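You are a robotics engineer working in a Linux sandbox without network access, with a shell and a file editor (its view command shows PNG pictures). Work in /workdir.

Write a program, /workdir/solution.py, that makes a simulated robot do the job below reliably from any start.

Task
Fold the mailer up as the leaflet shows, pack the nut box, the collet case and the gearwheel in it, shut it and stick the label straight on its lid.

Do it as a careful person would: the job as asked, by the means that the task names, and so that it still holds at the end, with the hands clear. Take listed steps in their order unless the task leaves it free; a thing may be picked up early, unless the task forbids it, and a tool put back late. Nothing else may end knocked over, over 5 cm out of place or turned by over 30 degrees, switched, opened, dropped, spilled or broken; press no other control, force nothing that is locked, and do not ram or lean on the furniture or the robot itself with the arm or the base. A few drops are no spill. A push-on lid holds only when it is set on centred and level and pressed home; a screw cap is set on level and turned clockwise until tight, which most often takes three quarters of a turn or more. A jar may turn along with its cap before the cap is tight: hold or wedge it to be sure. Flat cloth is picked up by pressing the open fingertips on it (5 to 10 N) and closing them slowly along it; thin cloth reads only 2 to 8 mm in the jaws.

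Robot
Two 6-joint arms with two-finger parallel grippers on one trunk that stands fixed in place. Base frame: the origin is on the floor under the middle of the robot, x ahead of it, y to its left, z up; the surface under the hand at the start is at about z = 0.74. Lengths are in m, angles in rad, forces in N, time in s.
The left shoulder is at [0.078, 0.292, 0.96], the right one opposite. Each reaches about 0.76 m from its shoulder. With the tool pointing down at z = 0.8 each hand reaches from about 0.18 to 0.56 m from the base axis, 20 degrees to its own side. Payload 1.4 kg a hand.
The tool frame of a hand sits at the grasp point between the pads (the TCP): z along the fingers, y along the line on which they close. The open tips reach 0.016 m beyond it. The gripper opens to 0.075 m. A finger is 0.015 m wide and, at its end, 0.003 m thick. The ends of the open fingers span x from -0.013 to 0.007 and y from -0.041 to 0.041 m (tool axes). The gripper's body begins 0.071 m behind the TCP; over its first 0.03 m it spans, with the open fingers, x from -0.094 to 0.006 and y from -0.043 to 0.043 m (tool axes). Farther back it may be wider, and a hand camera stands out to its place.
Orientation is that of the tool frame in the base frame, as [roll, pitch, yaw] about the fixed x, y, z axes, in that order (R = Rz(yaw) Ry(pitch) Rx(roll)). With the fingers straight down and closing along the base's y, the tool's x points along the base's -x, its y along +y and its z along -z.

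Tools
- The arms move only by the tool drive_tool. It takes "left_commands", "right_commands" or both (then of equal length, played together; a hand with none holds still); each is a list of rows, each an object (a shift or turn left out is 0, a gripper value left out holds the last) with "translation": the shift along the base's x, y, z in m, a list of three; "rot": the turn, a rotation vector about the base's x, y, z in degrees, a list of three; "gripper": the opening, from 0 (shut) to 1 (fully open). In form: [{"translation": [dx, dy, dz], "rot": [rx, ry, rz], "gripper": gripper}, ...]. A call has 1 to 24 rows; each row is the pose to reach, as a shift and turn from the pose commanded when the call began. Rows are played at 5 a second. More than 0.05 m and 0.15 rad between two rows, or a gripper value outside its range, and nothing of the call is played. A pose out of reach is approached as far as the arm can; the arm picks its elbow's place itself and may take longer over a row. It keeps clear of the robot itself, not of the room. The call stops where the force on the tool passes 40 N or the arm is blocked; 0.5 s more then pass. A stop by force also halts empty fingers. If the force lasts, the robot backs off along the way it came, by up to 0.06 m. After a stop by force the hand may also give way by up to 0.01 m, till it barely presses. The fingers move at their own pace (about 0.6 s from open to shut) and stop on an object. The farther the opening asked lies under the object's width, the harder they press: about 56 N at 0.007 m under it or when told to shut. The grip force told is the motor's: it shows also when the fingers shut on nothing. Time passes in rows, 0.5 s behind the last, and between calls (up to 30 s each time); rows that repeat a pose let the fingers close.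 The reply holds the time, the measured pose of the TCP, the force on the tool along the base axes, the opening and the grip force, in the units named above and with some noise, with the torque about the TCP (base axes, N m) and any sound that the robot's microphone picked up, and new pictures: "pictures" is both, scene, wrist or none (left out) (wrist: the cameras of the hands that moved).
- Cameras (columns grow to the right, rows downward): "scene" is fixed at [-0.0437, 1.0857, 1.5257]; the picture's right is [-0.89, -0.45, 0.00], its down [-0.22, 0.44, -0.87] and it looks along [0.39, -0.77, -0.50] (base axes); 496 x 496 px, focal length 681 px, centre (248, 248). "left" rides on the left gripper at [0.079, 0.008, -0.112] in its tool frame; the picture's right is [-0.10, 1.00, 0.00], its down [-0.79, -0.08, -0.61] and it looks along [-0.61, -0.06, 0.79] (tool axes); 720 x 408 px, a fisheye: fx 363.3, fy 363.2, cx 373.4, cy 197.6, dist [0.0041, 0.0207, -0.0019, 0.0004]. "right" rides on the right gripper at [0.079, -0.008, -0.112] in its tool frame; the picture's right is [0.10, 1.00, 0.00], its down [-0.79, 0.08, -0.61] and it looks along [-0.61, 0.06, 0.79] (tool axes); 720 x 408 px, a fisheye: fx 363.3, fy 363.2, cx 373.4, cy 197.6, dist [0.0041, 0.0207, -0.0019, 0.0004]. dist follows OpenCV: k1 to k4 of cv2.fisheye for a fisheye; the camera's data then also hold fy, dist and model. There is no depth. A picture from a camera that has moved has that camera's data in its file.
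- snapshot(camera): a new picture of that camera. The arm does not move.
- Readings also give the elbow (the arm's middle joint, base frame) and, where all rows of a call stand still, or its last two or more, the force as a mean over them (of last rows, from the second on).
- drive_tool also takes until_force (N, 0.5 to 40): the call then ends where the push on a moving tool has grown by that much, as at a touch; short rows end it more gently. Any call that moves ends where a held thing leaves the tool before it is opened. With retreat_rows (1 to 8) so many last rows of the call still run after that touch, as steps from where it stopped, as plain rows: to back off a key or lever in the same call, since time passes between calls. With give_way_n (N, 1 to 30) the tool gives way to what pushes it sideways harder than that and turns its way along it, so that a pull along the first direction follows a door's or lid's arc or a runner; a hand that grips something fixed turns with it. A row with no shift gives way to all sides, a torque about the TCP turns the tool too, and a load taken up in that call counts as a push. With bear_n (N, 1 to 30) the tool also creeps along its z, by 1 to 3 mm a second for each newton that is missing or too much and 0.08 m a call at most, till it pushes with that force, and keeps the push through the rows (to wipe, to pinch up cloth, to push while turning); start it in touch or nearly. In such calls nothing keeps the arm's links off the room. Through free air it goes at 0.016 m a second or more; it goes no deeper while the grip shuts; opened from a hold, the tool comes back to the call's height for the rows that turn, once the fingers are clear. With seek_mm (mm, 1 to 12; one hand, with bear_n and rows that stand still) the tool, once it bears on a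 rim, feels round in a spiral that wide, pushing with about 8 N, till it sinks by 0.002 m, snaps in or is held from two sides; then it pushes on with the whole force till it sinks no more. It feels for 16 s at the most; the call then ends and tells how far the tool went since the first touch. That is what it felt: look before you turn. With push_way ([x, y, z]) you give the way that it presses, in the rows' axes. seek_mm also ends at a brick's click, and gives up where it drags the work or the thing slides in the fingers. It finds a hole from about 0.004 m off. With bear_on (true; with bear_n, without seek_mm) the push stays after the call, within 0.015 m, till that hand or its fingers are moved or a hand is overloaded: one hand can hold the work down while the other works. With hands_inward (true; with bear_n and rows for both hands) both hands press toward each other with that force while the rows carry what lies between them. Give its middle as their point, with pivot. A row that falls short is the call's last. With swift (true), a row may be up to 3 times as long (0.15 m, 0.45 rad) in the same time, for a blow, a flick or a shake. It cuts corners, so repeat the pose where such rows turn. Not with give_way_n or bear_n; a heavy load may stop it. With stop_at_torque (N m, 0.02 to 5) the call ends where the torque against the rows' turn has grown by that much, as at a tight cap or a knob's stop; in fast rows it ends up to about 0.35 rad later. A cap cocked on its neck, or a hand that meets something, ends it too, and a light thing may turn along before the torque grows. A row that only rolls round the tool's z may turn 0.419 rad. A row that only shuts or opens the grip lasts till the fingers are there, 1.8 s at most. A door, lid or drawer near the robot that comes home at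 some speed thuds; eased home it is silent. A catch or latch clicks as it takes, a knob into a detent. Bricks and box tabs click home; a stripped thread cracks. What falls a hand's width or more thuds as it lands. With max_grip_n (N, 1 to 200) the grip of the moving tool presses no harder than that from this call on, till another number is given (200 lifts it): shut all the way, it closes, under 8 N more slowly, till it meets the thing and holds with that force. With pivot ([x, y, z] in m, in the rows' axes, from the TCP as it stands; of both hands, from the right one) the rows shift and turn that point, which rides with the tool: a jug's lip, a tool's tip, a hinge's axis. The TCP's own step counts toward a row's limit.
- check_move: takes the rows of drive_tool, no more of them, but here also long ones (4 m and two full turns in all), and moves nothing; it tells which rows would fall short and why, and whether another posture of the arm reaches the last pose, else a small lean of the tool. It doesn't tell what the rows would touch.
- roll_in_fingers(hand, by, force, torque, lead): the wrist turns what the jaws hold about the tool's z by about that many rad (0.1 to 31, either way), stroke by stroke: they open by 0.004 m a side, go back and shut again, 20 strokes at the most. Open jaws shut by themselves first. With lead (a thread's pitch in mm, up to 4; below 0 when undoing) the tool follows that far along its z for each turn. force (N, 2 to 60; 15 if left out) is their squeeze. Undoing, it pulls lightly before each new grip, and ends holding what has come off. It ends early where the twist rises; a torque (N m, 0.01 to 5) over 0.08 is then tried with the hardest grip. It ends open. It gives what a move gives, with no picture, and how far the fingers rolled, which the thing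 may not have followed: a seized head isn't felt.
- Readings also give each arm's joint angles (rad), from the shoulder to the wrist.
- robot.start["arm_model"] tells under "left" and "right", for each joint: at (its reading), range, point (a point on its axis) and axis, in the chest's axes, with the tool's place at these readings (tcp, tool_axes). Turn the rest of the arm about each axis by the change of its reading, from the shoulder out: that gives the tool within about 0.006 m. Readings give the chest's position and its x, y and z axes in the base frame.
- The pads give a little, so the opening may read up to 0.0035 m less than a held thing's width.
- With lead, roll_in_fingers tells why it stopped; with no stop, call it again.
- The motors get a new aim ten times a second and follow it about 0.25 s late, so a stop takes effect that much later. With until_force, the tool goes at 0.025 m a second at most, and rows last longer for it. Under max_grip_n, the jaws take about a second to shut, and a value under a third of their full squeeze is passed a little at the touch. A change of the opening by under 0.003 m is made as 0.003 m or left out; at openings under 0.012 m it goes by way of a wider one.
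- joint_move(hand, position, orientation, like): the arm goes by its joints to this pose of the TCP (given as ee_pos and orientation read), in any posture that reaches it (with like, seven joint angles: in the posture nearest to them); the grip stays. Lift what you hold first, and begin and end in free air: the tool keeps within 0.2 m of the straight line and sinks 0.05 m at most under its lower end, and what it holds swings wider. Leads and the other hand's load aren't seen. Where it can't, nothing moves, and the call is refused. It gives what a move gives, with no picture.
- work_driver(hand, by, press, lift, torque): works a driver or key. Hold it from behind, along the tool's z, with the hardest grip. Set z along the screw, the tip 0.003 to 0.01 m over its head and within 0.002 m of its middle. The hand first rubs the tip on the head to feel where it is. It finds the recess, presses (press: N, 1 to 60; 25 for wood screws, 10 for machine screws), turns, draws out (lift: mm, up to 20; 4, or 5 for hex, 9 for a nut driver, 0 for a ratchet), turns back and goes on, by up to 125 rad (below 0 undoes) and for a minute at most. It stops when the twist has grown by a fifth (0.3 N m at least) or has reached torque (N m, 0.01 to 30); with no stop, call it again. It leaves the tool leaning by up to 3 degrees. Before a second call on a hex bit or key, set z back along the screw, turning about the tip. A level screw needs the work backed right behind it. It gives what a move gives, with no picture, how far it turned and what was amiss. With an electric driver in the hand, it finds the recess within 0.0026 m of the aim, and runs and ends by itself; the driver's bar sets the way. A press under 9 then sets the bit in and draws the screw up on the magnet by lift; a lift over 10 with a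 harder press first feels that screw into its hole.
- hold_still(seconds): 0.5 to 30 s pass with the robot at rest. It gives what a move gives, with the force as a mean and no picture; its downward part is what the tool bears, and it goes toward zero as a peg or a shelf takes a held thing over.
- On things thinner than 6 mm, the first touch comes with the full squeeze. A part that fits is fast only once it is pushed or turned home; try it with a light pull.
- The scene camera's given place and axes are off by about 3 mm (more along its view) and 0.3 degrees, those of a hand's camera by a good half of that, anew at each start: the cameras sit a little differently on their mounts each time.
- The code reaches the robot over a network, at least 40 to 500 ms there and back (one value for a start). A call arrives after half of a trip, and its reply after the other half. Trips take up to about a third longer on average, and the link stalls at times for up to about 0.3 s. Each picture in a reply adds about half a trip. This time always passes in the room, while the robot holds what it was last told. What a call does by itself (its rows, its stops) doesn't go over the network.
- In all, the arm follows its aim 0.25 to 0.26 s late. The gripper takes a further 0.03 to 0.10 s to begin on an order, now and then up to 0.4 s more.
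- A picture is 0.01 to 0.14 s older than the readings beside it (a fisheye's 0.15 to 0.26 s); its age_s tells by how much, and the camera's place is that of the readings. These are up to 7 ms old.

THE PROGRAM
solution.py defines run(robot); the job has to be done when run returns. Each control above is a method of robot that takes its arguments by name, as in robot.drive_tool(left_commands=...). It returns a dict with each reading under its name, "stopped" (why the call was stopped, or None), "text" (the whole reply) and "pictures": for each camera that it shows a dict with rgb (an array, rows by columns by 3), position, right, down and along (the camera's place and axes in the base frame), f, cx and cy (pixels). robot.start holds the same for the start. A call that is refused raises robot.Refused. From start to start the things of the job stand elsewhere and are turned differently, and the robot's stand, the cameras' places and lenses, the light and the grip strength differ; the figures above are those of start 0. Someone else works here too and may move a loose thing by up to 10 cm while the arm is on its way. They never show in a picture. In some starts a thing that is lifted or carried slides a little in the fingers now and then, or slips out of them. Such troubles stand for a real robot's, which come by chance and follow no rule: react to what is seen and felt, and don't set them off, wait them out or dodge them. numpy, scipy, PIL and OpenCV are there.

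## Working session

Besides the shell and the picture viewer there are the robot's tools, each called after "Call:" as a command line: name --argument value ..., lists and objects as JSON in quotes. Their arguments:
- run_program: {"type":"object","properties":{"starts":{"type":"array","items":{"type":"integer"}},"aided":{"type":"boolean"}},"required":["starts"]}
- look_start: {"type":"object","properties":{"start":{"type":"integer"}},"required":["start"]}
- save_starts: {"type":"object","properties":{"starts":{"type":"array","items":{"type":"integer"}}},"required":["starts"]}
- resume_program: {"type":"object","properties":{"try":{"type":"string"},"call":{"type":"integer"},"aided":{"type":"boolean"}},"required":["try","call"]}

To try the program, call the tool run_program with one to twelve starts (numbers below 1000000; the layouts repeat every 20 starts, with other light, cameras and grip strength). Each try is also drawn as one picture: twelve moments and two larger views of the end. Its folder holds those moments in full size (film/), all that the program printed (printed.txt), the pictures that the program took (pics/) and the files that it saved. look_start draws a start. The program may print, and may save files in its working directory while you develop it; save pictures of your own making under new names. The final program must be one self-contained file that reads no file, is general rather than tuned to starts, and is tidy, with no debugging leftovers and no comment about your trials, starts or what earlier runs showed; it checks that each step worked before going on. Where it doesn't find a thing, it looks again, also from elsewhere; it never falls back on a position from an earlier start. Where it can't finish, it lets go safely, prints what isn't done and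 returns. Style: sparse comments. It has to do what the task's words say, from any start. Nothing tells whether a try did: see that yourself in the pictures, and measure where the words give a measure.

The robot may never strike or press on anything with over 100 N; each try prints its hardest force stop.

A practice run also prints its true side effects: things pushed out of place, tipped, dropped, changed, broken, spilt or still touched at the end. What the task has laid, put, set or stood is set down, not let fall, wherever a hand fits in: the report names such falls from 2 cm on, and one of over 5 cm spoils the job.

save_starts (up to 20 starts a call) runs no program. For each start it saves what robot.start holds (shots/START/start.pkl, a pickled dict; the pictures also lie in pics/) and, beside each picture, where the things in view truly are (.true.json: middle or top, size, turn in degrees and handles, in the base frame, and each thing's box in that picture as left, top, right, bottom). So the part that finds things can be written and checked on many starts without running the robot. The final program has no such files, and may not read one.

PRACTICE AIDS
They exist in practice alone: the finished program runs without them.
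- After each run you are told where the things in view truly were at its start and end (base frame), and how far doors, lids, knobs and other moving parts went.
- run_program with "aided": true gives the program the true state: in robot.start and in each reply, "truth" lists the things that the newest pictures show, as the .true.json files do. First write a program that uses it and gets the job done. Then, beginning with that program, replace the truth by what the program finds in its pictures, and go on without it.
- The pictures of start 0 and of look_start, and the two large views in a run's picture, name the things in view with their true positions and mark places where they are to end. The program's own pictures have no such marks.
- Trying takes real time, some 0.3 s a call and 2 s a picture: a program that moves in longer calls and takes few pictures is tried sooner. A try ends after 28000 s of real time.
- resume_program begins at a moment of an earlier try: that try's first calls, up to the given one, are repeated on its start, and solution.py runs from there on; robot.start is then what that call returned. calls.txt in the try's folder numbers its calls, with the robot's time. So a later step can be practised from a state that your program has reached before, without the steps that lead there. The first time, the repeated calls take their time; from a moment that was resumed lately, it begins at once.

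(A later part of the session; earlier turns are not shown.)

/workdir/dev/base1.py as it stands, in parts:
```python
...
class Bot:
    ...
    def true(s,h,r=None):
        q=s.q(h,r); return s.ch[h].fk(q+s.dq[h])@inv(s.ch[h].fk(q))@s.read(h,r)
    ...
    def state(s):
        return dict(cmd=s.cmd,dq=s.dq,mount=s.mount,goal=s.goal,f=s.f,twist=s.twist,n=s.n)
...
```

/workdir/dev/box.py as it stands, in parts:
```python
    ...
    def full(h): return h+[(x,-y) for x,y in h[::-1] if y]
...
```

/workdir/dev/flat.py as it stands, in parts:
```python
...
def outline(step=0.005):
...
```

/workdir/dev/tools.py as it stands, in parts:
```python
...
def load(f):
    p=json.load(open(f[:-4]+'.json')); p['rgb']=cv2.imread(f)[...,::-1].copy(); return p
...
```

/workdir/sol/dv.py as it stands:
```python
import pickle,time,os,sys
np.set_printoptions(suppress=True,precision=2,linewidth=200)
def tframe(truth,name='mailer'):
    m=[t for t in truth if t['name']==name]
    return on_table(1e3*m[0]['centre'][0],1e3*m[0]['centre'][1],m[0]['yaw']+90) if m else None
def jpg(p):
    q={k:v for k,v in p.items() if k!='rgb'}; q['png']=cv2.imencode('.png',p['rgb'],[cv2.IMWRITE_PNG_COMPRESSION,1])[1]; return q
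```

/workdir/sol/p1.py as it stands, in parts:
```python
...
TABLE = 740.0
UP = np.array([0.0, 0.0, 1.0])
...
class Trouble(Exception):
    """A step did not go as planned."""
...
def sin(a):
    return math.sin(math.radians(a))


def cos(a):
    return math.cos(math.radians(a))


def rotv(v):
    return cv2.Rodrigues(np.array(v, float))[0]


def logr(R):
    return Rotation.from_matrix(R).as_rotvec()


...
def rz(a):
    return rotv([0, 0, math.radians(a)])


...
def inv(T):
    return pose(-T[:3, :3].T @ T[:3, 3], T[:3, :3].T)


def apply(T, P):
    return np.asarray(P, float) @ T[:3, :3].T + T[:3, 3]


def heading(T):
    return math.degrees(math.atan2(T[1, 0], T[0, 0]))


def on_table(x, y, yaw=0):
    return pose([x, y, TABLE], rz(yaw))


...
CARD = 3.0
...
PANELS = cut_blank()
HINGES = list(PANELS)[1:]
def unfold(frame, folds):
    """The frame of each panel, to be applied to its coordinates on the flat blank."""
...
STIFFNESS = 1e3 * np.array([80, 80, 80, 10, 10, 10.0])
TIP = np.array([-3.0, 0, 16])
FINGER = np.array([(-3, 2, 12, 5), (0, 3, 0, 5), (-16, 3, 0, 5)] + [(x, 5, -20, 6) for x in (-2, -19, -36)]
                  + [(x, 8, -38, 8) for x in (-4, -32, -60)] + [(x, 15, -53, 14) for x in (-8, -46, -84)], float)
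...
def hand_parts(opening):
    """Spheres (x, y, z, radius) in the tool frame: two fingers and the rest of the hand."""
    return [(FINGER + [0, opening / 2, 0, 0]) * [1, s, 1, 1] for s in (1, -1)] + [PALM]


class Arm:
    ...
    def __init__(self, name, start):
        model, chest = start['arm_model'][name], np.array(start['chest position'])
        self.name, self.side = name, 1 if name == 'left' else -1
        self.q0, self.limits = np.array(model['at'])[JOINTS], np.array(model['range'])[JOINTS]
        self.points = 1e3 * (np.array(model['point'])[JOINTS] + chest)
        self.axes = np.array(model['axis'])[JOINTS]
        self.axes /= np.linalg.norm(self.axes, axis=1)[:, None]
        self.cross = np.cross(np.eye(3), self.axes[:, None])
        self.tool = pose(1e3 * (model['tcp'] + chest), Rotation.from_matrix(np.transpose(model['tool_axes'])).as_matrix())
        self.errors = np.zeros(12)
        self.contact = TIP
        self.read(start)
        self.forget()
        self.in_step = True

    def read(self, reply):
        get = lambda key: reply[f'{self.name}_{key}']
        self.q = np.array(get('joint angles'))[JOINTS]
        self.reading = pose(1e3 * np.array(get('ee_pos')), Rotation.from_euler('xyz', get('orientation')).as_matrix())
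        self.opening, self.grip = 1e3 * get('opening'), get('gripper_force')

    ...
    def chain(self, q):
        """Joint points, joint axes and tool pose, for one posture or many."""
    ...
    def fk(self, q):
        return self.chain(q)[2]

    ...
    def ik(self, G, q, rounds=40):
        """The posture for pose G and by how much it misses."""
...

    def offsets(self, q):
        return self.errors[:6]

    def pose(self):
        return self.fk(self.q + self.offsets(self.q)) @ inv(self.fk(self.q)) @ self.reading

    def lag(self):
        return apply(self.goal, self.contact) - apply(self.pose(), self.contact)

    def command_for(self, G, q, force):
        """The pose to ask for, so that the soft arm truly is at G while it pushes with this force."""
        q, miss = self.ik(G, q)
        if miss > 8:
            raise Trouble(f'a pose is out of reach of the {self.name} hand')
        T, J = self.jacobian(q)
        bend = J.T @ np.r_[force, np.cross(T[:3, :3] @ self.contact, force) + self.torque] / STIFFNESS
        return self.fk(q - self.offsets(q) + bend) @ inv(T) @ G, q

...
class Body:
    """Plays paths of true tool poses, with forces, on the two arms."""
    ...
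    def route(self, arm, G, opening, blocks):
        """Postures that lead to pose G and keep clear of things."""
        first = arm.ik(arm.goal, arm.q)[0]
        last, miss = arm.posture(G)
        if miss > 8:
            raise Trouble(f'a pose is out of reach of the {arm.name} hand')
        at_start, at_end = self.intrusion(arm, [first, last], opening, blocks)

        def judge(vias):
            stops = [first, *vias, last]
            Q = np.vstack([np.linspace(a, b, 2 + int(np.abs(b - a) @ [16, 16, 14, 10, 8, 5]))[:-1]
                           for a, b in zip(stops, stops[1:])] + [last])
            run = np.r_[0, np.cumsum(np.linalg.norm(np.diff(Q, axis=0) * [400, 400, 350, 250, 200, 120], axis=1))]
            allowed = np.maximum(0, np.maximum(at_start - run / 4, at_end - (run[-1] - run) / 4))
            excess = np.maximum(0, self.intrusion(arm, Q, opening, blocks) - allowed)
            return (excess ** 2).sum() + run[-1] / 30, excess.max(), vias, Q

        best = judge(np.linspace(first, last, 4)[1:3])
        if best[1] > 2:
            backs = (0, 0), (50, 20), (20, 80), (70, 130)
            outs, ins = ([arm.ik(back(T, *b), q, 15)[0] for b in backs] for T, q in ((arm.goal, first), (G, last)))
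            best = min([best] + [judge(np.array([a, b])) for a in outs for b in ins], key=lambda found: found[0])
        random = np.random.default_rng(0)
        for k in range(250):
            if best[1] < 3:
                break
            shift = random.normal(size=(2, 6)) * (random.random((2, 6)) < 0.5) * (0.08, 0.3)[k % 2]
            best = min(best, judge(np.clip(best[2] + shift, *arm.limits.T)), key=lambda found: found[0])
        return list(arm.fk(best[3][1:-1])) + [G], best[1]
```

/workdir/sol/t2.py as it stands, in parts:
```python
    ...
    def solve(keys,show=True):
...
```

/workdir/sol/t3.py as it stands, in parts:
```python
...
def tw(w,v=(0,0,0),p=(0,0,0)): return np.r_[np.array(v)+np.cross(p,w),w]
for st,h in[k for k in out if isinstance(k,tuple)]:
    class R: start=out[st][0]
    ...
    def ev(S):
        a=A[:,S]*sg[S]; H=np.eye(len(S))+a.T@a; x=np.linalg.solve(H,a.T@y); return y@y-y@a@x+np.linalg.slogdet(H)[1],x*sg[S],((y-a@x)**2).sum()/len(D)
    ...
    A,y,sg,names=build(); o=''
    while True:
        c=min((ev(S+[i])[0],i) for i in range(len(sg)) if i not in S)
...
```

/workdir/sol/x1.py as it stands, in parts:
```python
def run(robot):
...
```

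```bash
cd /workdir/sol; python3 - <<'E'
s=open('t3.py').read()
s=s[:s.index("    while True:")]
s=s.replace("for st,h in[k for k in out if isinstance(k,tuple)]:","for st,h in[(3,'left')]:")
s+='''    S=list(range(15))+[i for i,n in enumerate(names) if n[:-1] in('base','grav','gsign') or n=='lsign1']; x=ev(S)[1]; print(ev(S)[2],{names[i]:round(float(v*(57.3 if sg[i]<0.1 else 1)),2) for i,v in list(zip(S,x))[6:]})
    r=(y-A[:,S]@x).reshape(-1,6)
    for k,e in enumerate(D):
        Jq=A[6*k:6*k+6,:6]; d=np.linalg.solve(Jq.T@Jq+np.eye(6)/0.01**2,Jq.T@r[k]); print(k,int((r[k]**2).sum()),e['n'],np.degrees(e['q']).round(),'dq',np.degrees(d),'tau',e['tau'][1:])
'''
open('t4.py','w').write(s)
E
python3 t4.py
```

```text
89.16688778442182 {'mount1': -0.42, 'mount2': -2.82, 'mount3': 6.35, 'mount4': 0.06, 'mount5': 0.09, 'mount6': -0.02, 'F1': 0.01, 'F2': -0.01, 'F3': -0.01, 'grav1': 0.0, 'grav2': 0.02, 'grav3': -0.04, 'grav4': 0.57, 'grav5': 1.82, 'grav6': 0.47, 'gsign1': 0.0, 'gsign2': 0.04, 'gsign3': -0.0, 'gsign4': 1.04, 'gsign5': 0.17, 'gsign6': 0.16, 'lsign1': -0.17, 'base1': 7.02, 'base2': -5.74, 'base3': 1.22, 'base4': -0.86, 'base5': -1.12}
0 21 157 [ 39.  26.  91.  39.  74. -15.] dq [ 0.1   0.13 -0.15 -0.08  0.12  0.18] tau [ 8.08  4.88  0.55  0.05 -0.01]
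1 15 157 [ 44.  28.  88.  54.  96. -33.] dq [-0.01  0.06 -0.04 -0.09  0.02 -0.07] tau [ 8.02  4.55  0.22 -0.1   0.01]
2 30 131 [ 62.  28.  92.  47.  95. -34.] dq [-0.22  0.22 -0.24 -0.07 -0.32 -0.03] tau [ 7.99  4.59  0.31 -0.1   0.02]
3 62 131 [ 63.  33.  85.  52. 100. -47.] dq [-0.43  0.03 -0.21  0.07 -0.47 -0.26] tau [ 8.47  4.57  0.26 -0.14  0.02]
4 25 138 [ 40.  30.  97.  36. 102. -30.] dq [ 0.19 -0.01  0.05 -0.12  0.17  0.08] tau [ 8.13  4.47  0.39 -0.13  0.03]
5 14 147 [ 57.  23. 111.  12. 110. -10.] dq [-0.01  0.09 -0.04 -0.04 -0.04  0.23] tau [ 7.44  4.57  0.73 -0.13  0.04]
6 15 149 [ 41.  21. 112.   3. 104. -17.] dq [ 0.18 -0.    0.17 -0.21  0.22  0.06] tau [ 7.47  4.78  0.92 -0.1   0.04]
7 59 112 [ 57.  22. 117.   5. 106. -33.] dq [-0.3  -0.13 -0.    0.12 -0.23 -0.01] tau [ 7.17  4.38  0.77 -0.13  0.05]
8 28 128 [ 62.   9. 138. -11. 103. -48.] dq [-0.29 -0.2   0.15  0.06 -0.44  0.08] tau [ 5.4   4.19  0.95 -0.12  0.06]
9 98 94 [ 51.  28. 133. -31. 113. -55.] dq [ 0.01 -0.3   0.58 -0.56  0.03  0.03] tau [ 6.82  3.46  1.03 -0.15  0.07]
10 18 166 [ 38.  17. 127.  -7.  83. -31.] dq [ 0.11 -0.18  0.45 -0.51  0.23  0.06] tau [ 6.5   4.28  0.92 -0.02  0.03]
11 51 146 [ 34.  19. 129.  -8.  69. -49.] dq [-0.17 -0.45  0.73 -0.52 -0.05 -0.19] tau [6.5  4.09 0.9  0.04 0.03]
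12 87 160 [ 28.  10. 121.  16.  58. -33.] dq [ 0.5   0.03  0.07 -0.27  0.37  0.16] tau [ 6.07  4.64  0.72  0.12 -0.  ]
13 65 182 [ 15.   8. 127.  26.  42. -35.] dq [ 0.63 -0.35  0.43 -0.96  0.53  0.91] tau [ 5.38  4.21  0.43  0.21 -0.03]
14 40 154 [ 23.  21. 117.  30.  55. -59.] dq [ 0.06 -0.42  0.38 -0.25  0.17  0.11] tau [ 6.62  3.97  0.31  0.13 -0.01]
15 52 161 [ 26.  16. 124.  19.  64. -60.] dq [ 0.49 -0.18  0.24 -0.39  0.37  0.4 ] tau [6.15 4.11 0.53 0.07 0.01]
16 25 158 [ 37.   4. 122.  43.  87. -43.] dq [ 0.25  0.15  0.12 -0.34  0.12  0.16] tau [ 5.07  4.41  0.29 -0.06  0.01]
17 33 157 [ 29.   9. 111.  45.  86. -54.] dq [ 0.53  0.02  0.13 -0.27  0.54  0.49] tau [ 5.88  4.62  0.36 -0.06  0.01]
18 50 128 [ 54.  -6. 134.  21.  97. -43.] dq [-0.34 -0.1   0.34 -0.29 -0.42 -0.35] tau [ 4.17  4.76  0.71 -0.1   0.04]
19 34 155 [ 51.  -4. 140.  14.  96. -37.] dq [-0.35  0.04  0.37 -0.58 -0.34 -0.3 ] tau [ 4.06  4.43  0.68 -0.09  0.03]
20 20 105 [ 66.  33. 107.  20. 131. -28.] dq [-0.17 -0.42  0.29 -0.13 -0.44 -0.38] tau [ 7.96  4.    0.43 -0.27  0.06]
21 78 130 [ 65.  33.  93.  41. 108.  -4.] dq [-0.38  0.04 -0.46  0.32 -0.54 -0.31] tau [ 8.32  4.4   0.29 -0.13  0.03]
22 61 146 [ 51.  41.  78.  32. 103.  11.] dq [ 0.09  0.19 -0.39  0.16  0.1   0.23] tau [ 9.63  4.94  0.64 -0.07  0.02]
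23 37 172 [ 44.  21. 102.  30. 114.  19.] dq [ 0.16  0.16 -0.08 -0.01  0.11  0.03] tau [ 7.42  4.8   0.59 -0.12  0.03]
24 68 164 [ 44.   9. 119.  13. 105.  40.] dq [ 0.02  0.02  0.32 -0.4  -0.1  -0.04] tau [ 6.15  4.9   0.85 -0.04 -0.01]
25 94 188 [ 50.  23. 109.  19.  96.  42.] dq [-0.36  0.11 -0.33  0.24 -0.37 -0.12] tau [ 7.49  4.56  0.66  0.   -0.01]
26 8 158 [ 39.  19. 115.   4.  76.  37.] dq [-0.16 -0.04  0.19 -0.16 -0.26 -0.12] tau [ 7.16  4.74  0.9   0.09 -0.04]
27 64 194 [ 32.   9. 138. -10.  92.  14.] dq [ 0.48 -0.2   0.37 -0.32  0.53  0.28] tau [ 5.41  4.19  0.92 -0.01 -0.  ]
28 19 196 [ 34.   9. 130.   2.  93.  11.] dq [ 0.29 -0.18  0.26 -0.23  0.45  0.22] tau [ 5.73  4.5   0.86 -0.02  0.  ]
29 10 132 [ 47.  19. 120. -10. 107.  35.] dq [-0.06 -0.17  0.24 -0.12 -0.14  0.05] tau [ 7.1   4.66  1.05 -0.05 -0.01]
30 66 173 [ 34.   1. 128.  27.  82.  60.] dq [-0.3   0.58 -0.11 -0.38 -0.29 -0.41] tau [ 4.9   4.59  0.57  0.1  -0.03]
31 190 191 [43. 37. 80. 49. 97. 57.] dq [-0.32  0.28 -0.61  0.27 -0.27 -0.28] tau [ 9.01  4.67  0.34  0.01 -0.  ]
32 50 145 [45. 38. 73. 40. 96. 45.] dq [-0.1   0.1  -0.32  0.16 -0.26 -0.14] tau [ 9.55  5.09  0.67  0.01 -0.02]
33 11 99 [ 44.  39.  75.  33. 108.  63.] dq [-0.15 -0.   -0.03 -0.04 -0.23 -0.18] tau [ 9.64  5.15  0.77 -0.04 -0.02]
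34 130 223 [55. 51. 51. 76. 93. 60.] dq [-0.46  0.42 -1.14  0.91 -0.51 -0.66] tau [10.02  4.52  0.07  0.04  0.01]
35 1463 133 [40. 70. 26. 72. 78. 25.] dq [-0.02 -0.58  1.09  0.54 -0.02  0.27] tau [11.28  4.68  0.27  0.09 -0.02]
```

```bash
cd /workdir/sol; cat > t5.py <<'E'
import json,sys
old={}; exec(open('../dev/kin.py').read()+open('../dev/cam.py').read(),old)
import numpy as np,cv2
np.set_printoptions(suppress=True,precision=2,linewidth=200)
crops=[]
for s in range(20):
  for h in('left','right'):
    f=f'../shots/{s}/pics/000_{h}.png'; im=cv2.imread(f)[...,::-1].astype(np.float32); l=np.log(cv2.GaussianBlur(im,(0,0),1.5)+4)
    a=l[...,0]-l[...,1]; b=l[...,1]-l[...,2]; v=im.mean(2)
    g=(a<-0.35)&(v>40); c=(a>0.08)&(b>0.2)&(a<0.4)&(v>90); k=np.zeros(a.shape,bool); k[375:400,330:420]=1; w=(v>170)&(abs(a)<0.15)&(abs(b)<0.17)
    m=lambda k:np.array([np.median(a[k]),np.median(b[k]),np.median(v[k])]) if k.sum()>50 else 0
    if s%2==0: print(s,h[0],'green',m(g),'card',m(c),'rail',m(k),'white',m(w))
    if s in(0,3,9,14): x=(275,468) if h=='left' else (277,467); crops+=[cv2.resize(im[125:185,u-25:u+25,::-1],None,fx=4,fy=4,interpolation=cv2.INTER_NEAREST) for u in x]
cv2.imwrite('../v/a.png',np.vstack([np.hstack(crops[:8]),np.hstack(crops[8:])]))
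E
python3 t5.py
```

```text
0 l green [ -0.44   0.21 104.33] card [  0.13   0.29 147.67] rail [-0.02  0.03 64.33] white [ -0.     0.07 225.67]
0 r green [-0.36  0.29 90.67] card [  0.23   0.36 138.67] rail [ 0.09  0.12 41.33] white [  0.09   0.13 218.67]
2 l green [-0.41  0.22 77.33] card [  0.16   0.3  118.33] rail [ 0.    0.04 47.33] white [  0.02   0.08 188.  ]
2 r green [-0.53  0.16 80.33] card [  0.09   0.26 107.33] rail [-0.11 -0.02 52.33] white [ -0.08   0.02 188.  ]
4 l green [-0.46  0.14 89.  ] card [  0.12   0.22 144.33] rail [-0.05 -0.05 54.33] white [ -0.03   0.01 200.67]
4 r green [-0.45  0.17 76.  ] card [  0.13   0.25 115.  ] rail [-0.04 -0.01 47.67] white [ -0.01   0.03 192.67]
6 l green [ -0.43   0.18 110.67] card [  0.14   0.25 163.33] rail [-0.01  0.   62.67] white [  0.     0.04 234.67]
6 r green [ -0.42   0.17 112.  ] card [  0.13   0.23 176.  ] rail [-0.02 -0.02 71.  ] white [ -0.     0.02 248.67]
8 l green [-0.45  0.18 76.67] card [  0.13   0.26 124.33] rail [-0.04 -0.01 44.  ] white [ -0.01   0.04 180.33]
8 r green [-0.45  0.17 74.33] card [  0.12   0.26 122.33] rail [-0.05 -0.   46.67] white [ -0.02   0.04 180.  ]
10 l green [-0.45  0.19 77.  ] card [  0.13   0.28 113.33] rail [-0.04  0.01 49.  ] white [ -0.02   0.05 183.  ]
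10 r green [-0.41  0.22 70.33] card [  0.18   0.3  106.  ] rail [ 0.01  0.03 45.  ] white [  0.03   0.07 180.67]
12 l green [-0.45  0.19 92.33] card [  0.12   0.27 134.67] rail [-0.06  0.04 45.67] white [ -0.03   0.05 214.67]
12 r green [-0.44  0.23 77.67] card [  0.15   0.31 115.33] rail [-0.01  0.04 49.67] white [  0.     0.09 194.33]
14 l green [-0.39  0.23 90.33] card [  0.19   0.32 131.  ] rail [ 0.03  0.07 39.67] white [  0.04   0.09 202.  ]
14 r green [-0.42  0.2  81.67] card [  0.17   0.28 124.33] rail [ 0.    0.01 52.  ] white [  0.02   0.06 209.33]
16 l green [-0.43  0.19 99.67] card [  0.14   0.27 139.33] rail [-0.01  0.02 56.  ] white [ -0.     0.05 221.33]
16 r green [ -0.4    0.2  100.67] card [  0.17   0.27 149.  ] rail [ 0.02  0.   62.33] white [  0.03   0.05 239.  ]
18 l green [-0.44  0.23 91.67] card [  0.12   0.32 130.67] rail [-0.03  0.09 38.  ] white [ -0.01   0.1  199.33]
18 r green [-0.4   0.27 87.67] card [  0.18   0.36 133.33] rail [ 0.03  0.09 54.67] white [  0.04   0.12 209.33][ WARN:0@1.083] global loadsave.cpp:1063 imwrite_ Unsupported depth image for selected encoder is fallbacked to CV_8U.
```

View /workdir/v/a.png

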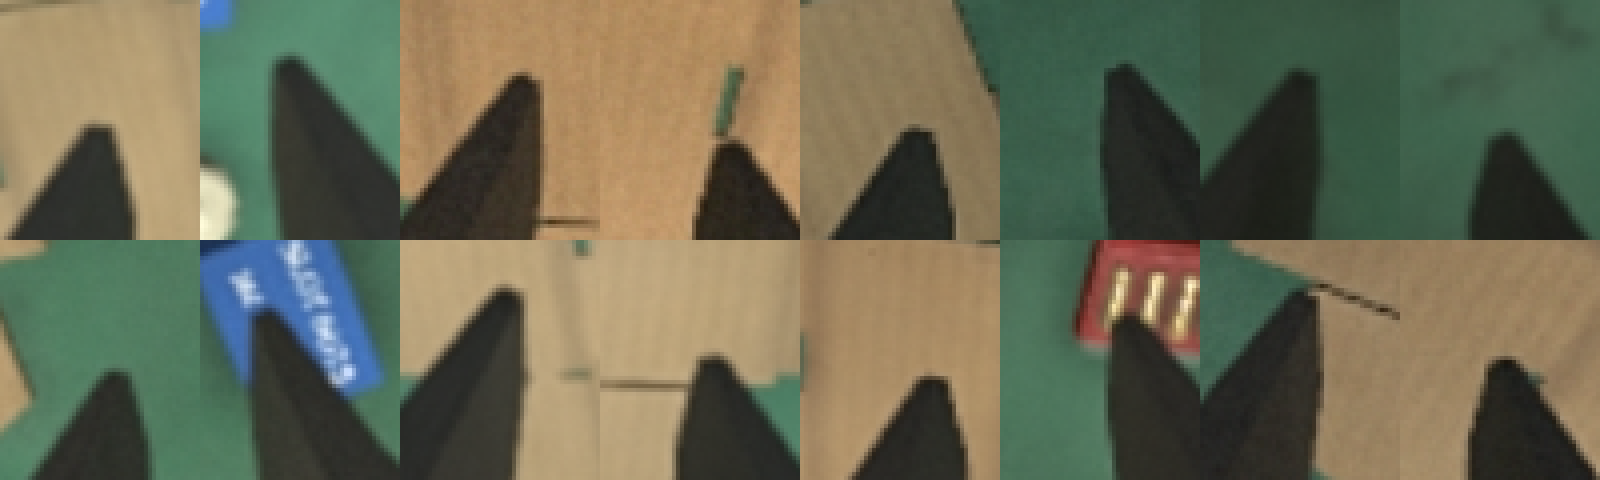

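```bash
cd /workdir/sol; python3 - <<'E'
s=open('p1.py').read()
s=s.replace("""        self.errors = np.zeros(12)
""","""        self.errors = np.zeros(len(ARM_DOUBT))
""")
s=s.replace("""TIP = np.array([-3.0, 0, 16])
""","""# How far off each arm may be: joint zeros, joint gains, shoulder shift and tilt, camera shift and turn.
ARM_DOUBT = np.r_[0.015, 0.02, 0.02, 0.035, 0.035, 0.045, [0.008] * 6, 2, 2, 2, 0.008, 0.018, 1.8, 1.8, 4, [0.003] * 3]
TIP = np.array([-3.0, 0, 16])
""")
s=s.replace("""    def offsets(self, q):
        return self.errors[:6]

    def pose(self):
        return self.fk(self.q + self.offsets(self.q)) @ inv(self.fk(self.q)) @ self.reading
""","""    def offsets(self, q):
        return self.errors[:6] + self.errors[6:12] * (q - self.q0)

    def shoulder(self):
        R = rotv([*self.errors[15:17], 0])
        return pose(self.errors[12:15] + self.points[0] - R @ self.points[0], R)

    def corrected(self, q, reading):
        return self.shoulder() @ self.fk(q + self.offsets(q)) @ inv(self.fk(q)) @ reading

    def pose(self):
        return self.corrected(self.q, self.reading)
""")
s=s.replace("""        q, miss = self.ik(G, q)
        if miss > 8:
            raise Trouble(f'a pose is out of reach of the {self.name} hand')
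        T, J""","""        G = inv(self.shoulder()) @ G
        q, miss = self.ik(G, q)
        if miss > 8:
            raise Trouble(f'a pose is out of reach of the {self.name} hand')
        T, J""")
s=s.replace("""        random = np.random.default_rng(0)
""","""        random = np.random.default_rng(0)
""").replace("""            return (excess ** 2).sum() + run[-1] / 30, excess.max(), vias, Q
""","""            excess += 300 * np.maximum(0, min(0.5, first[2], last[2]) - Q[:, 2])  # a straight elbow misreads forces
            return (excess ** 2).sum() + run[-1] / 30, excess.max(), vias, Q
""")
open('p1.py','w').write(s)
E
cat > p2.py <<'E'


# ---------------------------------------------------------------- pictures

TABLE_TINT = np.array([-0.43, 0, -0.19])


def small_move(v):
    return pose(v[:3], rotv(v[3:]))


def twist(axis, point):
    return np.r_[np.cross(point, axis), axis]


def twists_of(T):
    """Shifts along and turns about the axes of a frame."""
    return [np.r_[a, 0, 0, 0] for a in T[:3, :3].T] + [twist(a, T[:3, 3]) for a in T[:3, :3].T]


def sample(image, uv):
    uv = uv.astype(np.float32)
    return cv2.remap(image, uv[..., 0], uv[..., 1], cv2.INTER_LINEAR)


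def climb(score, start, steps, halvings):
    """Pattern search for the best score."""
    x, steps = np.array(start, float), np.array(steps, float)
    best = score(x)
    for _ in range(halvings + 1):
        for _ in range(8):
            before = best
            for i in np.flatnonzero(steps):
                for sign in (1, -1):
                    trial = x.copy()
                    trial[i] += sign * steps[i]
                    value = score(trial)
                    if value > best:
                        x, best = trial, value
                        break
            if best == before:
                break
        steps /= 2
    return x, best


class View:
    """A picture from a hand camera, with its colour cast taken out and the hands masked."""

    def __init__(self, arm, picture):
        self.arm, self.q, self.reading, self.opening = arm, arm.q, arm.reading, arm.opening
        self.focal, self.centre = np.array([picture['f'], picture['fy']]), np.array([picture['cx'], picture['cy']])
        self.lens = np.r_[picture['dist'][::-1], 1]
        axes = Rotation.from_matrix(np.transpose([picture['right'], picture['down'], picture['along']])).as_matrix()
        self.mount = inv(arm.reading) @ pose(1e3 * np.array(picture['position']), axes)
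        self.slip = np.zeros(6)
        self.place()
        log = np.log(cv2.GaussianBlur(picture['rgb'].astype(np.float32), (0, 0), 0.8) + 4)
        tint = (log - log[..., 1:2])[::4, ::4]
        table = (np.abs(tint - TABLE_TINT).max(2) < 0.17) & (log[::4, ::4, 1] > 3.9)
        if table.sum() > 300:
            arm.cast = np.median(tint[table], 0) - TABLE_TINT + np.percentile(log[::4, ::4, 1][table], 70)
        log -= np.float32(arm.cast)
        self.light, self.red, self.blue = log.mean(2), log[..., 0] - log[..., 1], log[..., 2] - log[..., 1]
        self.card = np.clip(np.minimum((self.red - self.blue - 0.17) / 0.15, (self.red + 0.13) / 0.12), -1, 1)
        dark = (self.light < -0.55) & (np.abs(self.red) < 0.16) & (np.abs(self.blue) < 0.2)
        self.clear = np.float32(~cv2.morphologyEx(np.uint8(dark), cv2.MORPH_OPEN, np.ones((5, 5))).astype(bool))
        for hand, margin in ((arm, 1.5), (arm.other, 6)):
            self.mask_hand(hand, margin)
        self.coarse = cv2.resize(self.card * self.clear, None, fx=1 / 3, fy=1 / 3, interpolation=cv2.INTER_AREA)

    def place(self):
        self.camera = (self.arm.corrected(self.q, self.reading) @ self.mount
                       @ small_move(self.arm.errors[17:]) @ small_move(self.slip))

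    def mask_hand(self, hand, margin):
        corners = np.vstack([np.eye(3), -np.eye(3)]) @ self.camera[:3, :3].T
        for part in hand_parts(hand.opening):
            part = part[:12] if hand is self.arm else part[:14]
            P = (apply(hand.pose(), part[:, :3])[:, None] + (part[:, 3, None, None] + margin) * corners).reshape(-1, 3)
            P = P[apply(inv(self.camera), P)[:, 2] > 10]
            if len(P) > 2:
                cv2.fillConvexPoly(self.clear, cv2.convexHull(np.int32(self.project(P))), 0)

    def project(self, P):
        Y = (P - self.camera[:3, 3]) @ self.camera[:3, :3]
        r = np.hypot(Y[..., 0], Y[..., 1]) + 1e-9
        t = np.minimum(np.arctan2(r, Y[..., 2]), 1.6)
        return self.centre + self.focal * Y[..., :2] * (t * np.polyval(self.lens, t * t) / r)[..., None]

    def rays(self, uv):
        xy = (uv - self.centre) / self.focal
        t = r = np.linalg.norm(xy, axis=-1, keepdims=True) + 1e-9
        for _ in range(5):
            t = r / np.polyval(self.lens, t * t)
        return np.concatenate([np.sin(t) * xy / r, np.cos(t)], -1) @ self.camera[:3, :3].T

    def at_height(self, uv, z):
        rays = self.rays(uv)
        return self.camera[:3, 3] + rays * (z - self.camera[2, 3]) / np.minimum(rays[..., 2:], -1e-3)

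    def across(self, P, along, outward):
        """For points on edges: their pixels, the edges' normals there, and how twists shift the edges."""
        uv = self.project(P)
        J = np.stack([self.project(P + 0.01 * e) - uv for e in np.eye(3)], 2) / 0.01
        n = np.einsum('nij,nj->ni', J, along)[:, ::-1] * [1, -1]
        n /= np.linalg.norm(n, axis=1, keepdims=True) + 1e-9
        g = np.einsum('ni,nij->nj', n, J)
        sign = np.where((g * outward).sum(1, keepdims=True) < 0, -1, 1)
        return uv, n * sign, np.c_[g, np.cross(P, g)] * sign

    def profiles(self, image, uv, normals, reach):
        return sample(image, uv[:, None] + np.arange(-reach - 3, reach + 3.1, 0.5)[:, None] * normals[:, None])


def strongest(steps, reach):
    """Where along each profile the step is largest, near ones preferred; also its size and index."""
    places = np.arange(-reach, reach + 0.1, 0.5)
    k = (steps * (1 - 0.4 * (places / reach) ** 2)).argmax(1)
    size = steps[np.arange(len(k)), k]
    weight = np.maximum(steps - 0.6 * size[:, None], 0) * (np.abs(places - places[k, None]) < 2.1) + 1e-9
    return (weight * places).sum(1) / weight.sum(1), size, k


def falls(profiles):
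    return (profiles[:, 2:-10] + profiles[:, 4:-8] - profiles[:, 8:-4] - profiles[:, 10:-2]) / 2


# ---------------------------------------------------------------- following the mailer

def edge_samples():
    found = []
    for index, (*_, outline) in enumerate(PANELS.values()):
        turning = np.sign(cv2.contourArea(outline, True))
        for a, b in zip(outline, np.roll(outline, -1, 0)):
            length = np.linalg.norm(b - a)
            t = (b - a) / length
            for u in np.linspace(3, length - 3, int(length / 5.5)) if length > 11 else ():
                found.append([index, *(a + u * t), CARD / 2, *t, 0, turning * t[1], -turning * t[0], 0])
    found = np.array(found)
    return found[:, 0].astype(int), found[:, 1:4], found[:, 4:7], found[:, 7:]


def panel_map():
    image = np.full((600, 600), -1, np.int16)
    for index, (*_, outline) in enumerate(PANELS.values()):
        cv2.fillPoly(image, [np.int32((outline[:, ::-1] + 300) * 8)], index, shift=3)
    return image


def carries(hinge, name):
    return name is not None and (name == hinge or carries(hinge, PANELS[name][0]))


EDGE_PANEL, EDGE_POINT, EDGE_ALONG, EDGE_OUT = edge_samples()
PANEL_MAP = panel_map()
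CARRIED = np.array([[True] * 3 + [carries(hinge, name) for hinge in HINGES] for name in PANELS])
OUTLINES = [np.vstack([np.linspace([*a, CARD / 2], [*b, CARD / 2], 1 + int(np.linalg.norm(b - a) / 30), False)
                       for a, b in zip(outline, np.roll(outline, -1, 0))]) for *_, outline in PANELS.values()]
SLIP_DOUBT = np.r_[[0.7] * 3, [0.002] * 3]
# The outline of a finger's end as its camera sees it: point, direction and outward side.
FINGER_EDGES = np.array([(4, 0, z, 0, 0, 1, 0, -1, 0) for z in (12, 10, 8, 6)]
                        + [(4, 3 + (16 - z) * 0.3, z, 0, -0.3, 1, 0, 1, 0) for z in (12, 10, 8, 6)]
                        + [(4, y, 16, 0, 1, 0, 0, 0, 1) for y in (1.2, 1.5, 1.8)])


def first_hit(T, origin, rays):
    """Distance to and index of the first panel on each ray."""
    o = np.einsum('kji,kj->ki', T[:, :3, :3], origin - T[:, :3, 3])
    d = rays @ T[:, :3, :3]
    t = (CARD / 2 - o[:, None, 2]) / (d[..., 2] + 1e-12)
    cell = np.clip(o[:, None, :2] + t[..., None] * d[..., :2] + 300.5, 0, 599).astype(int)
    t[(PANEL_MAP[cell[..., 0], cell[..., 1]] != np.arange(len(T))[:, None]) | (t < 0)] = np.inf
    return t.min(0), t.argmin(0)


class Tracker:
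    """A Kalman filter over the mailer's place, its folds and the errors of both arms."""
    SHAPE = 3 + len(HINGES)

    def __init__(self, arms):
        self.doubt = np.diag(np.r_[300, 300, 90, [0.3] * len(HINGES), ARM_DOUBT, ARM_DOUBT] ** 2)
        self.state = np.zeros(len(self.doubt))
        self.slots = dict(zip(arms, np.arange(self.SHAPE, len(self.state)).reshape(2, -1)))
        for arm, slots in self.slots.items():
            arm.errors = self.state[slots[0]:slots[-1] + 1]

    @property
    def frame(self):
        return on_table(*self.state[:3])

    @property
    def folds(self):
        return dict(zip(HINGES, self.state[3:].tolist()))

    def reset(self, index, value, doubt):
        self.state[index] = value
        self.doubt[index] = self.doubt[:, index] = 0
        self.doubt[index, index] = doubt ** 2

    def expect(self, hinge, angle, doubt):
        self.reset(3 + HINGES.index(hinge), angle, doubt)

    def expect_at(self, frame, mm, degrees):
        for index, (value, doubt) in enumerate(((frame[0, 3], mm), (frame[1, 3], mm), (heading(frame), degrees))):
            self.reset(index, value, doubt)

    def unsettle(self, mm, degrees, folds):
        drift = np.r_[mm, mm, degrees, [folds] * len(HINGES), np.tile(np.r_[[0.001] * 6, [0] * 17], 2)]
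        self.doubt += np.diag(drift ** 2)

    @staticmethod
    def panels(shape):
        return np.array(list(unfold(on_table(*shape[:3]), dict(zip(HINGES, shape[3:]))).values()))

    def cover(self, views, shape):
        """How well the mailer in this shape covers what looks like card."""
        P = np.vstack([apply(T, outline) for T, outline in zip(self.panels(shape), OUTLINES)])
        total, ends = 0, np.cumsum([len(outline) for outline in OUTLINES])[:-1]
        for view in views:
            image = np.zeros(view.coarse.shape, np.uint8)
            for polygon in np.split(np.int32((view.project(P) - 1) / 3 * 16), ends):
                cv2.fillPoly(image, [polygon], 1, shift=4)
            total += view.coarse[image > 0].sum()
        return total

    def search(self, views, wide):
        """A rough shape from the covered area alone."""
        prior, doubt = self.state[:self.SHAPE].copy(), np.sqrt(np.diag(self.doubt))[:self.SHAPE]
        doubt[:3] = np.maximum(doubt[:3], [60, 60, 20] if wide else 0)
        score = lambda shape: self.cover(views, shape) - 6 * np.log1p(((shape - prior) / doubt) ** 2 / 2).sum()
        shape, loose = prior.copy(), 3 + np.flatnonzero(doubt[3:] > 6)
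        place = np.r_[np.minimum(doubt[:3], [32, 32, 8]), np.zeros(len(HINGES))]
        for _ in range(2):
            if doubt[0] > 2:
                shape = climb(score, shape, place, 1 + int(math.log2(place[0] / 2)))[0]
            for i in loose:
                trials = np.tile(shape, (25, 1))
                trials[:, i] = np.clip(prior[i] + np.linspace(-3, 3, 25) * doubt[i], -8, 150)
                shape = max([shape, *trials], key=score)
        return shape

    def measure(self, view, reach):
        """Offsets of the seen edges from the expected ones, their weights, and how the state moves them."""
        T, eye = self.panels(self.state[:self.SHAPE]), view.camera[:3, 3]
        R = T[EDGE_PANEL, :3, :3]
        P, along, out = (np.einsum('nij,nj->ni', R, v) for v in (EDGE_POINT, EDGE_ALONG, EDGE_OUT))
        P += T[EDGE_PANEL, :3, 3]
        distance = np.linalg.norm(P - eye, axis=1)
        sight = (P - eye) / distance[:, None]
        facing, side = (R[:, :, 2] * sight).sum(1), (out * sight).sum(1)
        uv, n, _ = view.across(P, along, out)
        seen = (sample(view.clear, uv[None])[0] > 0.99) & (first_hit(T, eye, sight)[0] > distance - 6)
        rim = P - (np.sign(facing) * np.clip(side / 0.05, -1, 1))[:, None] * R[:, :, 2] * CARD / 2
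        behind, which = first_hit(T, eye, view.rays(view.project(rim) + 3 * n))
        outer = np.isinf(behind)
        seen &= outer | (behind > distance + 8) | (np.abs((T[which, :3, 2] * R[:, :, 2]).sum(1)) < 0.8)
        seen &= np.abs((along * sight).sum(1)) < 0.95
        if not seen.any():
            return np.zeros(0), np.zeros(0), np.zeros((0, len(self.state) + 6)), np.zeros(0, bool)
        outer = outer[seen]
        uv, n, rows = view.across(np.where(outer[:, None], rim[seen], P[seen]), along[seen], out[seen])

        card, clear = (view.profiles(image, uv, n, reach) for image in (view.card, view.clear))
        usable = np.minimum(clear[:, :-12], clear[:, 12:]) > 0.99
        offset, size, _ = strongest(falls(card) * usable, reach)
        contrast = np.abs(falls(view.profiles(view.light, uv, n, reach)))
        inner_offset, inner_size, _ = strongest(contrast * usable * (np.minimum(card[:, :-12], card[:, 12:]) > 0), reach)
        offset = np.where(outer, offset, inner_offset)
        weight = np.where(outer, size > 0.8, 0.25 * (inner_size > 0.15))

        shape = [np.r_[1, 0, 0, 0, 0, 0], np.r_[0, 1, 0, 0, 0, 0], twist(UP, T[0, :3, 3]) * math.radians(1)]
        shape += [twist(F[:3, :3] @ PANELS[name][2], apply(F, PANELS[name][1])) * math.radians(1)
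                  for name, F in zip(HINGES, T[1:])]
        arm = view.arm
        points, axes, _ = arm.chain(view.q + arm.offsets(view.q))
        joints = np.c_[np.cross(points, axes), axes]
        errors = np.vstack([joints, joints * (view.q - arm.q0)[:, None], twists_of(pose(arm.points[0]))[:5],
                            twists_of(view.camera)])
        J = np.zeros((len(uv), len(self.state) + 6))
        J[:, :self.SHAPE] = rows @ np.transpose(shape) * CARRIED[EDGE_PANEL[seen]]
        J[:, self.slots[arm]] = -rows @ errors.T
        J[:, -6:] = -rows @ errors[-6:].T
        return offset, weight, J, outer & usable[:, usable.shape[1] // 2]

    def refine(self, views, shape):
        """Fit edges, beginning from a rough shape. Returns the share of the outline that fits and the new doubt."""
        n = len(self.state)
        prior = np.r_[self.state, np.zeros(6 * len(views))]
        known = np.diag(np.r_[np.zeros(n), np.tile(SLIP_DOUBT ** -2, len(views))])
        known[:n, :n] = np.linalg.inv(self.doubt)
        x = np.r_[shape, self.state[self.SHAPE:], np.concatenate([view.slip for view in views])]
        for reach in (14, 10, 7, 5, 4, 3):
            self.adopt(views, x)
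            offset, weight, parts, outer = zip(*(self.measure(view, reach) for view in views))
            J = np.vstack([np.c_[part[:, :n], np.kron(np.eye(len(views))[i], part[:, n:])] for i, part in enumerate(parts)])
            offset, weight, outer = map(np.concatenate, (offset, weight, outer))
            step = np.zeros(len(x))
            for _ in range(4):
                w = weight / (1 + ((offset - J @ step) / (0.3 * reach)) ** 2) ** 2 / (0.5 * reach) ** 2
                H = known + J.T @ (J * w[:, None])
                step = np.linalg.solve(H, J.T @ (w * offset) + known @ (prior - x))
            x = x + step
        self.adopt(views, x)
        good = (weight > 0) & (np.abs(offset - J @ step) < 2)
        return (good & outer).sum() / (outer.sum() + 10), np.linalg.inv(H)[:n, :n]

    def adopt(self, views, x):
        self.state[:] = x[:len(self.state)]
        for view, slip in zip(views, x[len(self.state):].reshape(-1, 6)):
            view.slip = slip
            view.place()

    def observe(self, views):
        """Update the state from pictures; False if the mailer cannot be made out in them."""
        before, doubt, slips = self.state.copy(), self.doubt.copy(), [view.slip for view in views]
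        for wide in (False, True):
            shape = self.search(views, wide)
            if wide:
                self.unsettle(60, 20, 4)
            self.fit, fitted = self.refine(views, shape)
            if self.fit > 0.6:
                self.doubt = fitted
                return True
            self.doubt = doubt.copy()
            self.adopt(views, np.concatenate([before, *slips]))
        return False

    def find_flat(self, view):
        """The place of the flat blank in a picture from an arm that is not calibrated yet."""
        v, u = np.nonzero(cv2.erode(view.coarse, np.ones((7, 7))) > 0.5)
        P = view.at_height(3.0 * np.c_[u, v], TABLE)
        P = P[(np.abs(P[:, 0] - 450) < 300) & (np.abs(P[:, 1]) < 500)]
        if len(P) < 200:
            return None
        score = lambda place: self.cover([view], np.r_[place, [0] * len(HINGES)])
        starts = [np.r_[np.median(P[:, :2], 0) - 50 * rz(yaw)[:2, 0], yaw] for yaw in range(-60, 61, 30)]
        return on_table(*max((climb(score, start, [32, 32, 8], 3) for start in starts), key=lambda found: found[1])[0])

    def observe_flat(self, view):
        found = self.find_flat(view)
        if found is None:
            return False
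        if self.doubt[0, 0] > 100 ** 2:
            self.expect_at(found, 99, 30)
        shift = inv(view.camera) @ self.frame @ inv(found) @ view.camera
        view.slip = np.r_[shift[:3, 3], logr(shift[:3, :3])]
        view.place()
        return self.observe([view])

    def check_mount(self, view):
        """The open fingertips show how the camera truly sits on the hand."""
        edges = np.vstack([(FINGER_EDGES + np.eye(9)[1] * view.opening / 2) * np.tile([1, s, 1], 3) for s in (1, -1)])
        slots = self.slots[view.arm][17:]
        mount, known = self.state[slots].copy(), np.linalg.inv(self.doubt[np.ix_(slots, slots)])
        for reach in (9, 6, 4, 3):
            view.camera = view.mount @ small_move(mount)
            uv, n, rows = view.across(edges[:, :3], edges[:, 3:6], edges[:, 6:])
            light = view.profiles(np.exp(view.light), uv, n, reach)
            offset, size, _ = strongest(-falls(light) * (light[:, :-12] < 0.65), reach)
            J = -rows @ np.transpose(twists_of(view.camera))
            w = (size > 0.12) / (1 + (offset / reach * 2) ** 2) / 0.8 ** 2
            H = known + J.T @ (J * w[:, None])
            mount += np.linalg.solve(H, J.T @ (w * offset) + known @ (self.state[slots] - mount))
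        self.debug = offset, w
        self.state[slots], self.doubt[np.ix_(slots, slots)] = mount, np.linalg.inv(H)
        view.place()
E
sed -i 's/        self.contact = TIP$/        self.contact = TIP\n        self.cast = np.full(3, 4.7)/' p1.py
cat > tv.py <<'E'
exec(open('/workdir/sol/p1.py').read()+open('/workdir/sol/p2.py').read()+open('/workdir/sol/dv.py').read())
import json,glob
def body(start):
    class R: pass
    R.start=start; return Body(R)
def drawview(tr,v,txt='',sc=1):
    l=v.light; im=np.stack([l+v.blue*2/3-v.red/3,l-(v.red+v.blue)/3,l+v.red*2/3-v.blue/3],-1); im=np.uint8(np.clip(np.exp(im)*125,0,255))
    im[v.clear<0.5]=im[v.clear<0.5]//2+np.uint8([50,0,50])
    for T,o in zip(tr.panels(tr.state[:tr.SHAPE]),OUTLINES): cv2.polylines(im,[np.int32(v.project(apply(T,o))*16)],True,(255,255,0),1,cv2.LINE_AA,4)
    cv2.putText(im,txt,(4,16),0,0.55,(0,255,255),1); return cv2.resize(im,None,fx=sc,fy=sc,interpolation=cv2.INTER_AREA)
def sheet(ims,cols,name='a.png'):
    ims=list(ims)
    while len(ims)%cols: ims.append(ims[0]*0)
    cv2.imwrite('/workdir/v/'+name,np.vstack([np.hstack(ims[k:k+cols]) for k in range(0,len(ims),cols)]))
E
cat > t6.py <<'E'
exec(open('tv.py').read())
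ims=[];M=[];O=[]
for s in range(20):
    st=pickle.load(open(f'../shots/{s}/start.pkl','rb')); b=body(st); tr=Tracker(b.arms); o=''
    tru=tframe(json.load(open(f'../shots/{s}/pics/000_right.true.json'))['things'])
    for a in b.arms[::-1]:
        t=time.process_time(); v=View(a,st['pictures'][a.name]); tr.check_mount(v); M.append(a.errors[17:].copy()); O.append(np.where(tr.debug[1]>0,tr.debug[0],np.nan)); ok=tr.observe_flat(v)
        o+=f' {a.name} {ok} {getattr(tr,"fit",0):.2f} {tr.state[:3]-[tru[0,3],tru[1,3],heading(tru)]} t {time.process_time()-t:.1f}'
        if s in(2,5,13,16): ims.append(drawview(tr,v,f'{s}',0.8))
    print(s,o)
M=np.array(M);O=np.array(O)
for k in(0,1): print(M[k::2].mean(0),M[k::2].std(0)); print(np.nanmean(O[k::2],0)); print(np.nanstd(O[k::2],0))
sheet(ims,2)
E
python3 t6.py
```

```text
0  right True 0.78 [-1.04  7.3   3.24] t 0.2 left True 0.78 [3.5  4.08 1.13] t 0.1
1  right True 0.94 [-3.67 -1.89 -1.35] t 0.2 left True 0.96 [-4.15 -1.98 -1.03] t 0.2
2  right True 0.93 [-11.46   2.98  -2.49] t 0.3 left True 0.93 [-11.52  -1.53  -1.2 ] t 0.2
3  right True 0.94 [-5.71  8.67  2.32] t 0.2 left True 0.94 [1.08 5.95 1.59] t 0.3
4  right True 0.94 [-7.13  7.48  0.78] t 0.3 left True 0.94 [-5.18  3.39  0.02] t 0.3
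5  right True 0.93 [ 2.15 -0.42  0.21] t 0.3 left True 0.94 [ 3.76  0.58 -0.19] t 0.2
6  right True 0.92 [-6.76 -0.81  0.91] t 0.2 left True 0.95 [ 3.08  0.23 -0.43] t 0.3
7  right True 0.95 [-3.89 -1.02 -1.71] t 0.3 left True 0.94 [-5.47 -0.78 -0.78] t 0.3
8  right True 0.94 [11.62  5.94  1.89] t 0.3 left True 0.94 [2.5  3.69 3.21] t 0.3
9  right True 0.89 [-0.46 -2.57  0.6 ] t 0.2 left True 0.91 [ 0.08 -5.13 -0.27] t 0.3
10  right True 0.93 [-16.86   3.92   0.37] t 0.3 left True 0.94 [-12.03   0.19  -2.04] t 0.2
11  right True 0.95 [9.2  2.49 0.64] t 0.3 left True 0.95 [9.25 2.65 0.44] t 0.3
12  right True 0.94 [-0.55  4.82  2.06] t 0.3 left True 0.93 [2.68 1.   0.41] t 0.1
13  right True 0.94 [ 3.75 -2.11  0.34] t 0.2 left True 0.87 [ 4.41 -0.24 -0.34] t 0.2
14  right True 0.69 [-5.21 -0.46 -1.16] t 0.2 left True 0.72 [-3.32 -1.29 -1.26] t 0.2
15  right True 0.93 [-11.4    3.18  -0.73] t 0.2 left True 0.90 [-11.7    1.41   0.62] t 0.2
16  right True 0.88 [ 2.5  -3.67 -0.9 ] t 0.2 left True 0.89 [-1.47  3.16  2.06] t 0.1
17  right True 0.94 [-4.16  2.83  2.53] t 0.2 left True 0.93 [ 3.69  0.86 -0.94] t 0.1
18  right True 0.93 [11.34 -1.05  0.09] t 0.2 left True 0.83 [12.71 -4.58 -0.07] t 0.2
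19  right True 0.94 [-3.98  3.56  1.97] t 0.3 left True 0.94 [-1.47 -2.37 -1.61] t 0.2
[ 0.18  2.39 -3.69 -0.    0.    0.  ] [1.15 1.11 1.94 0.   0.   0.  ]
[-0.74  0.55  2.    2.74  1.34  1.02  0.6   0.19 -2.51 -1.59 -1.57 -1.21 -0.2   1.03  2.04  0.81  0.4  -0.06 -0.54 -1.65 -1.2  -1.37]
[0.73 0.79 0.64 0.24 0.39 0.39 0.47 0.43 0.49 0.92 0.87 0.41 0.7  0.66 0.46 0.41 0.43 0.37 0.4  0.66 0.69 0.87]
[ 0.5   1.57 -2.21 -0.    0.   -0.  ] [1.43 1.44 2.24 0.   0.   0.  ]
[-0.88 -0.08  1.15  2.24  0.77  0.4  -0.03 -0.51 -0.83 -0.65 -0.78 -0.62  0.8   2.17  2.74  1.41  1.04  0.64  0.21 -1.51 -1.03 -1.18]
[0.42 0.83 1.02 0.43 0.33 0.46 0.36 0.46 0.59 0.63 0.99 0.88 1.04 0.66 0.24 0.47 0.53 0.57 0.56 0.89 0.7  1.04]
```

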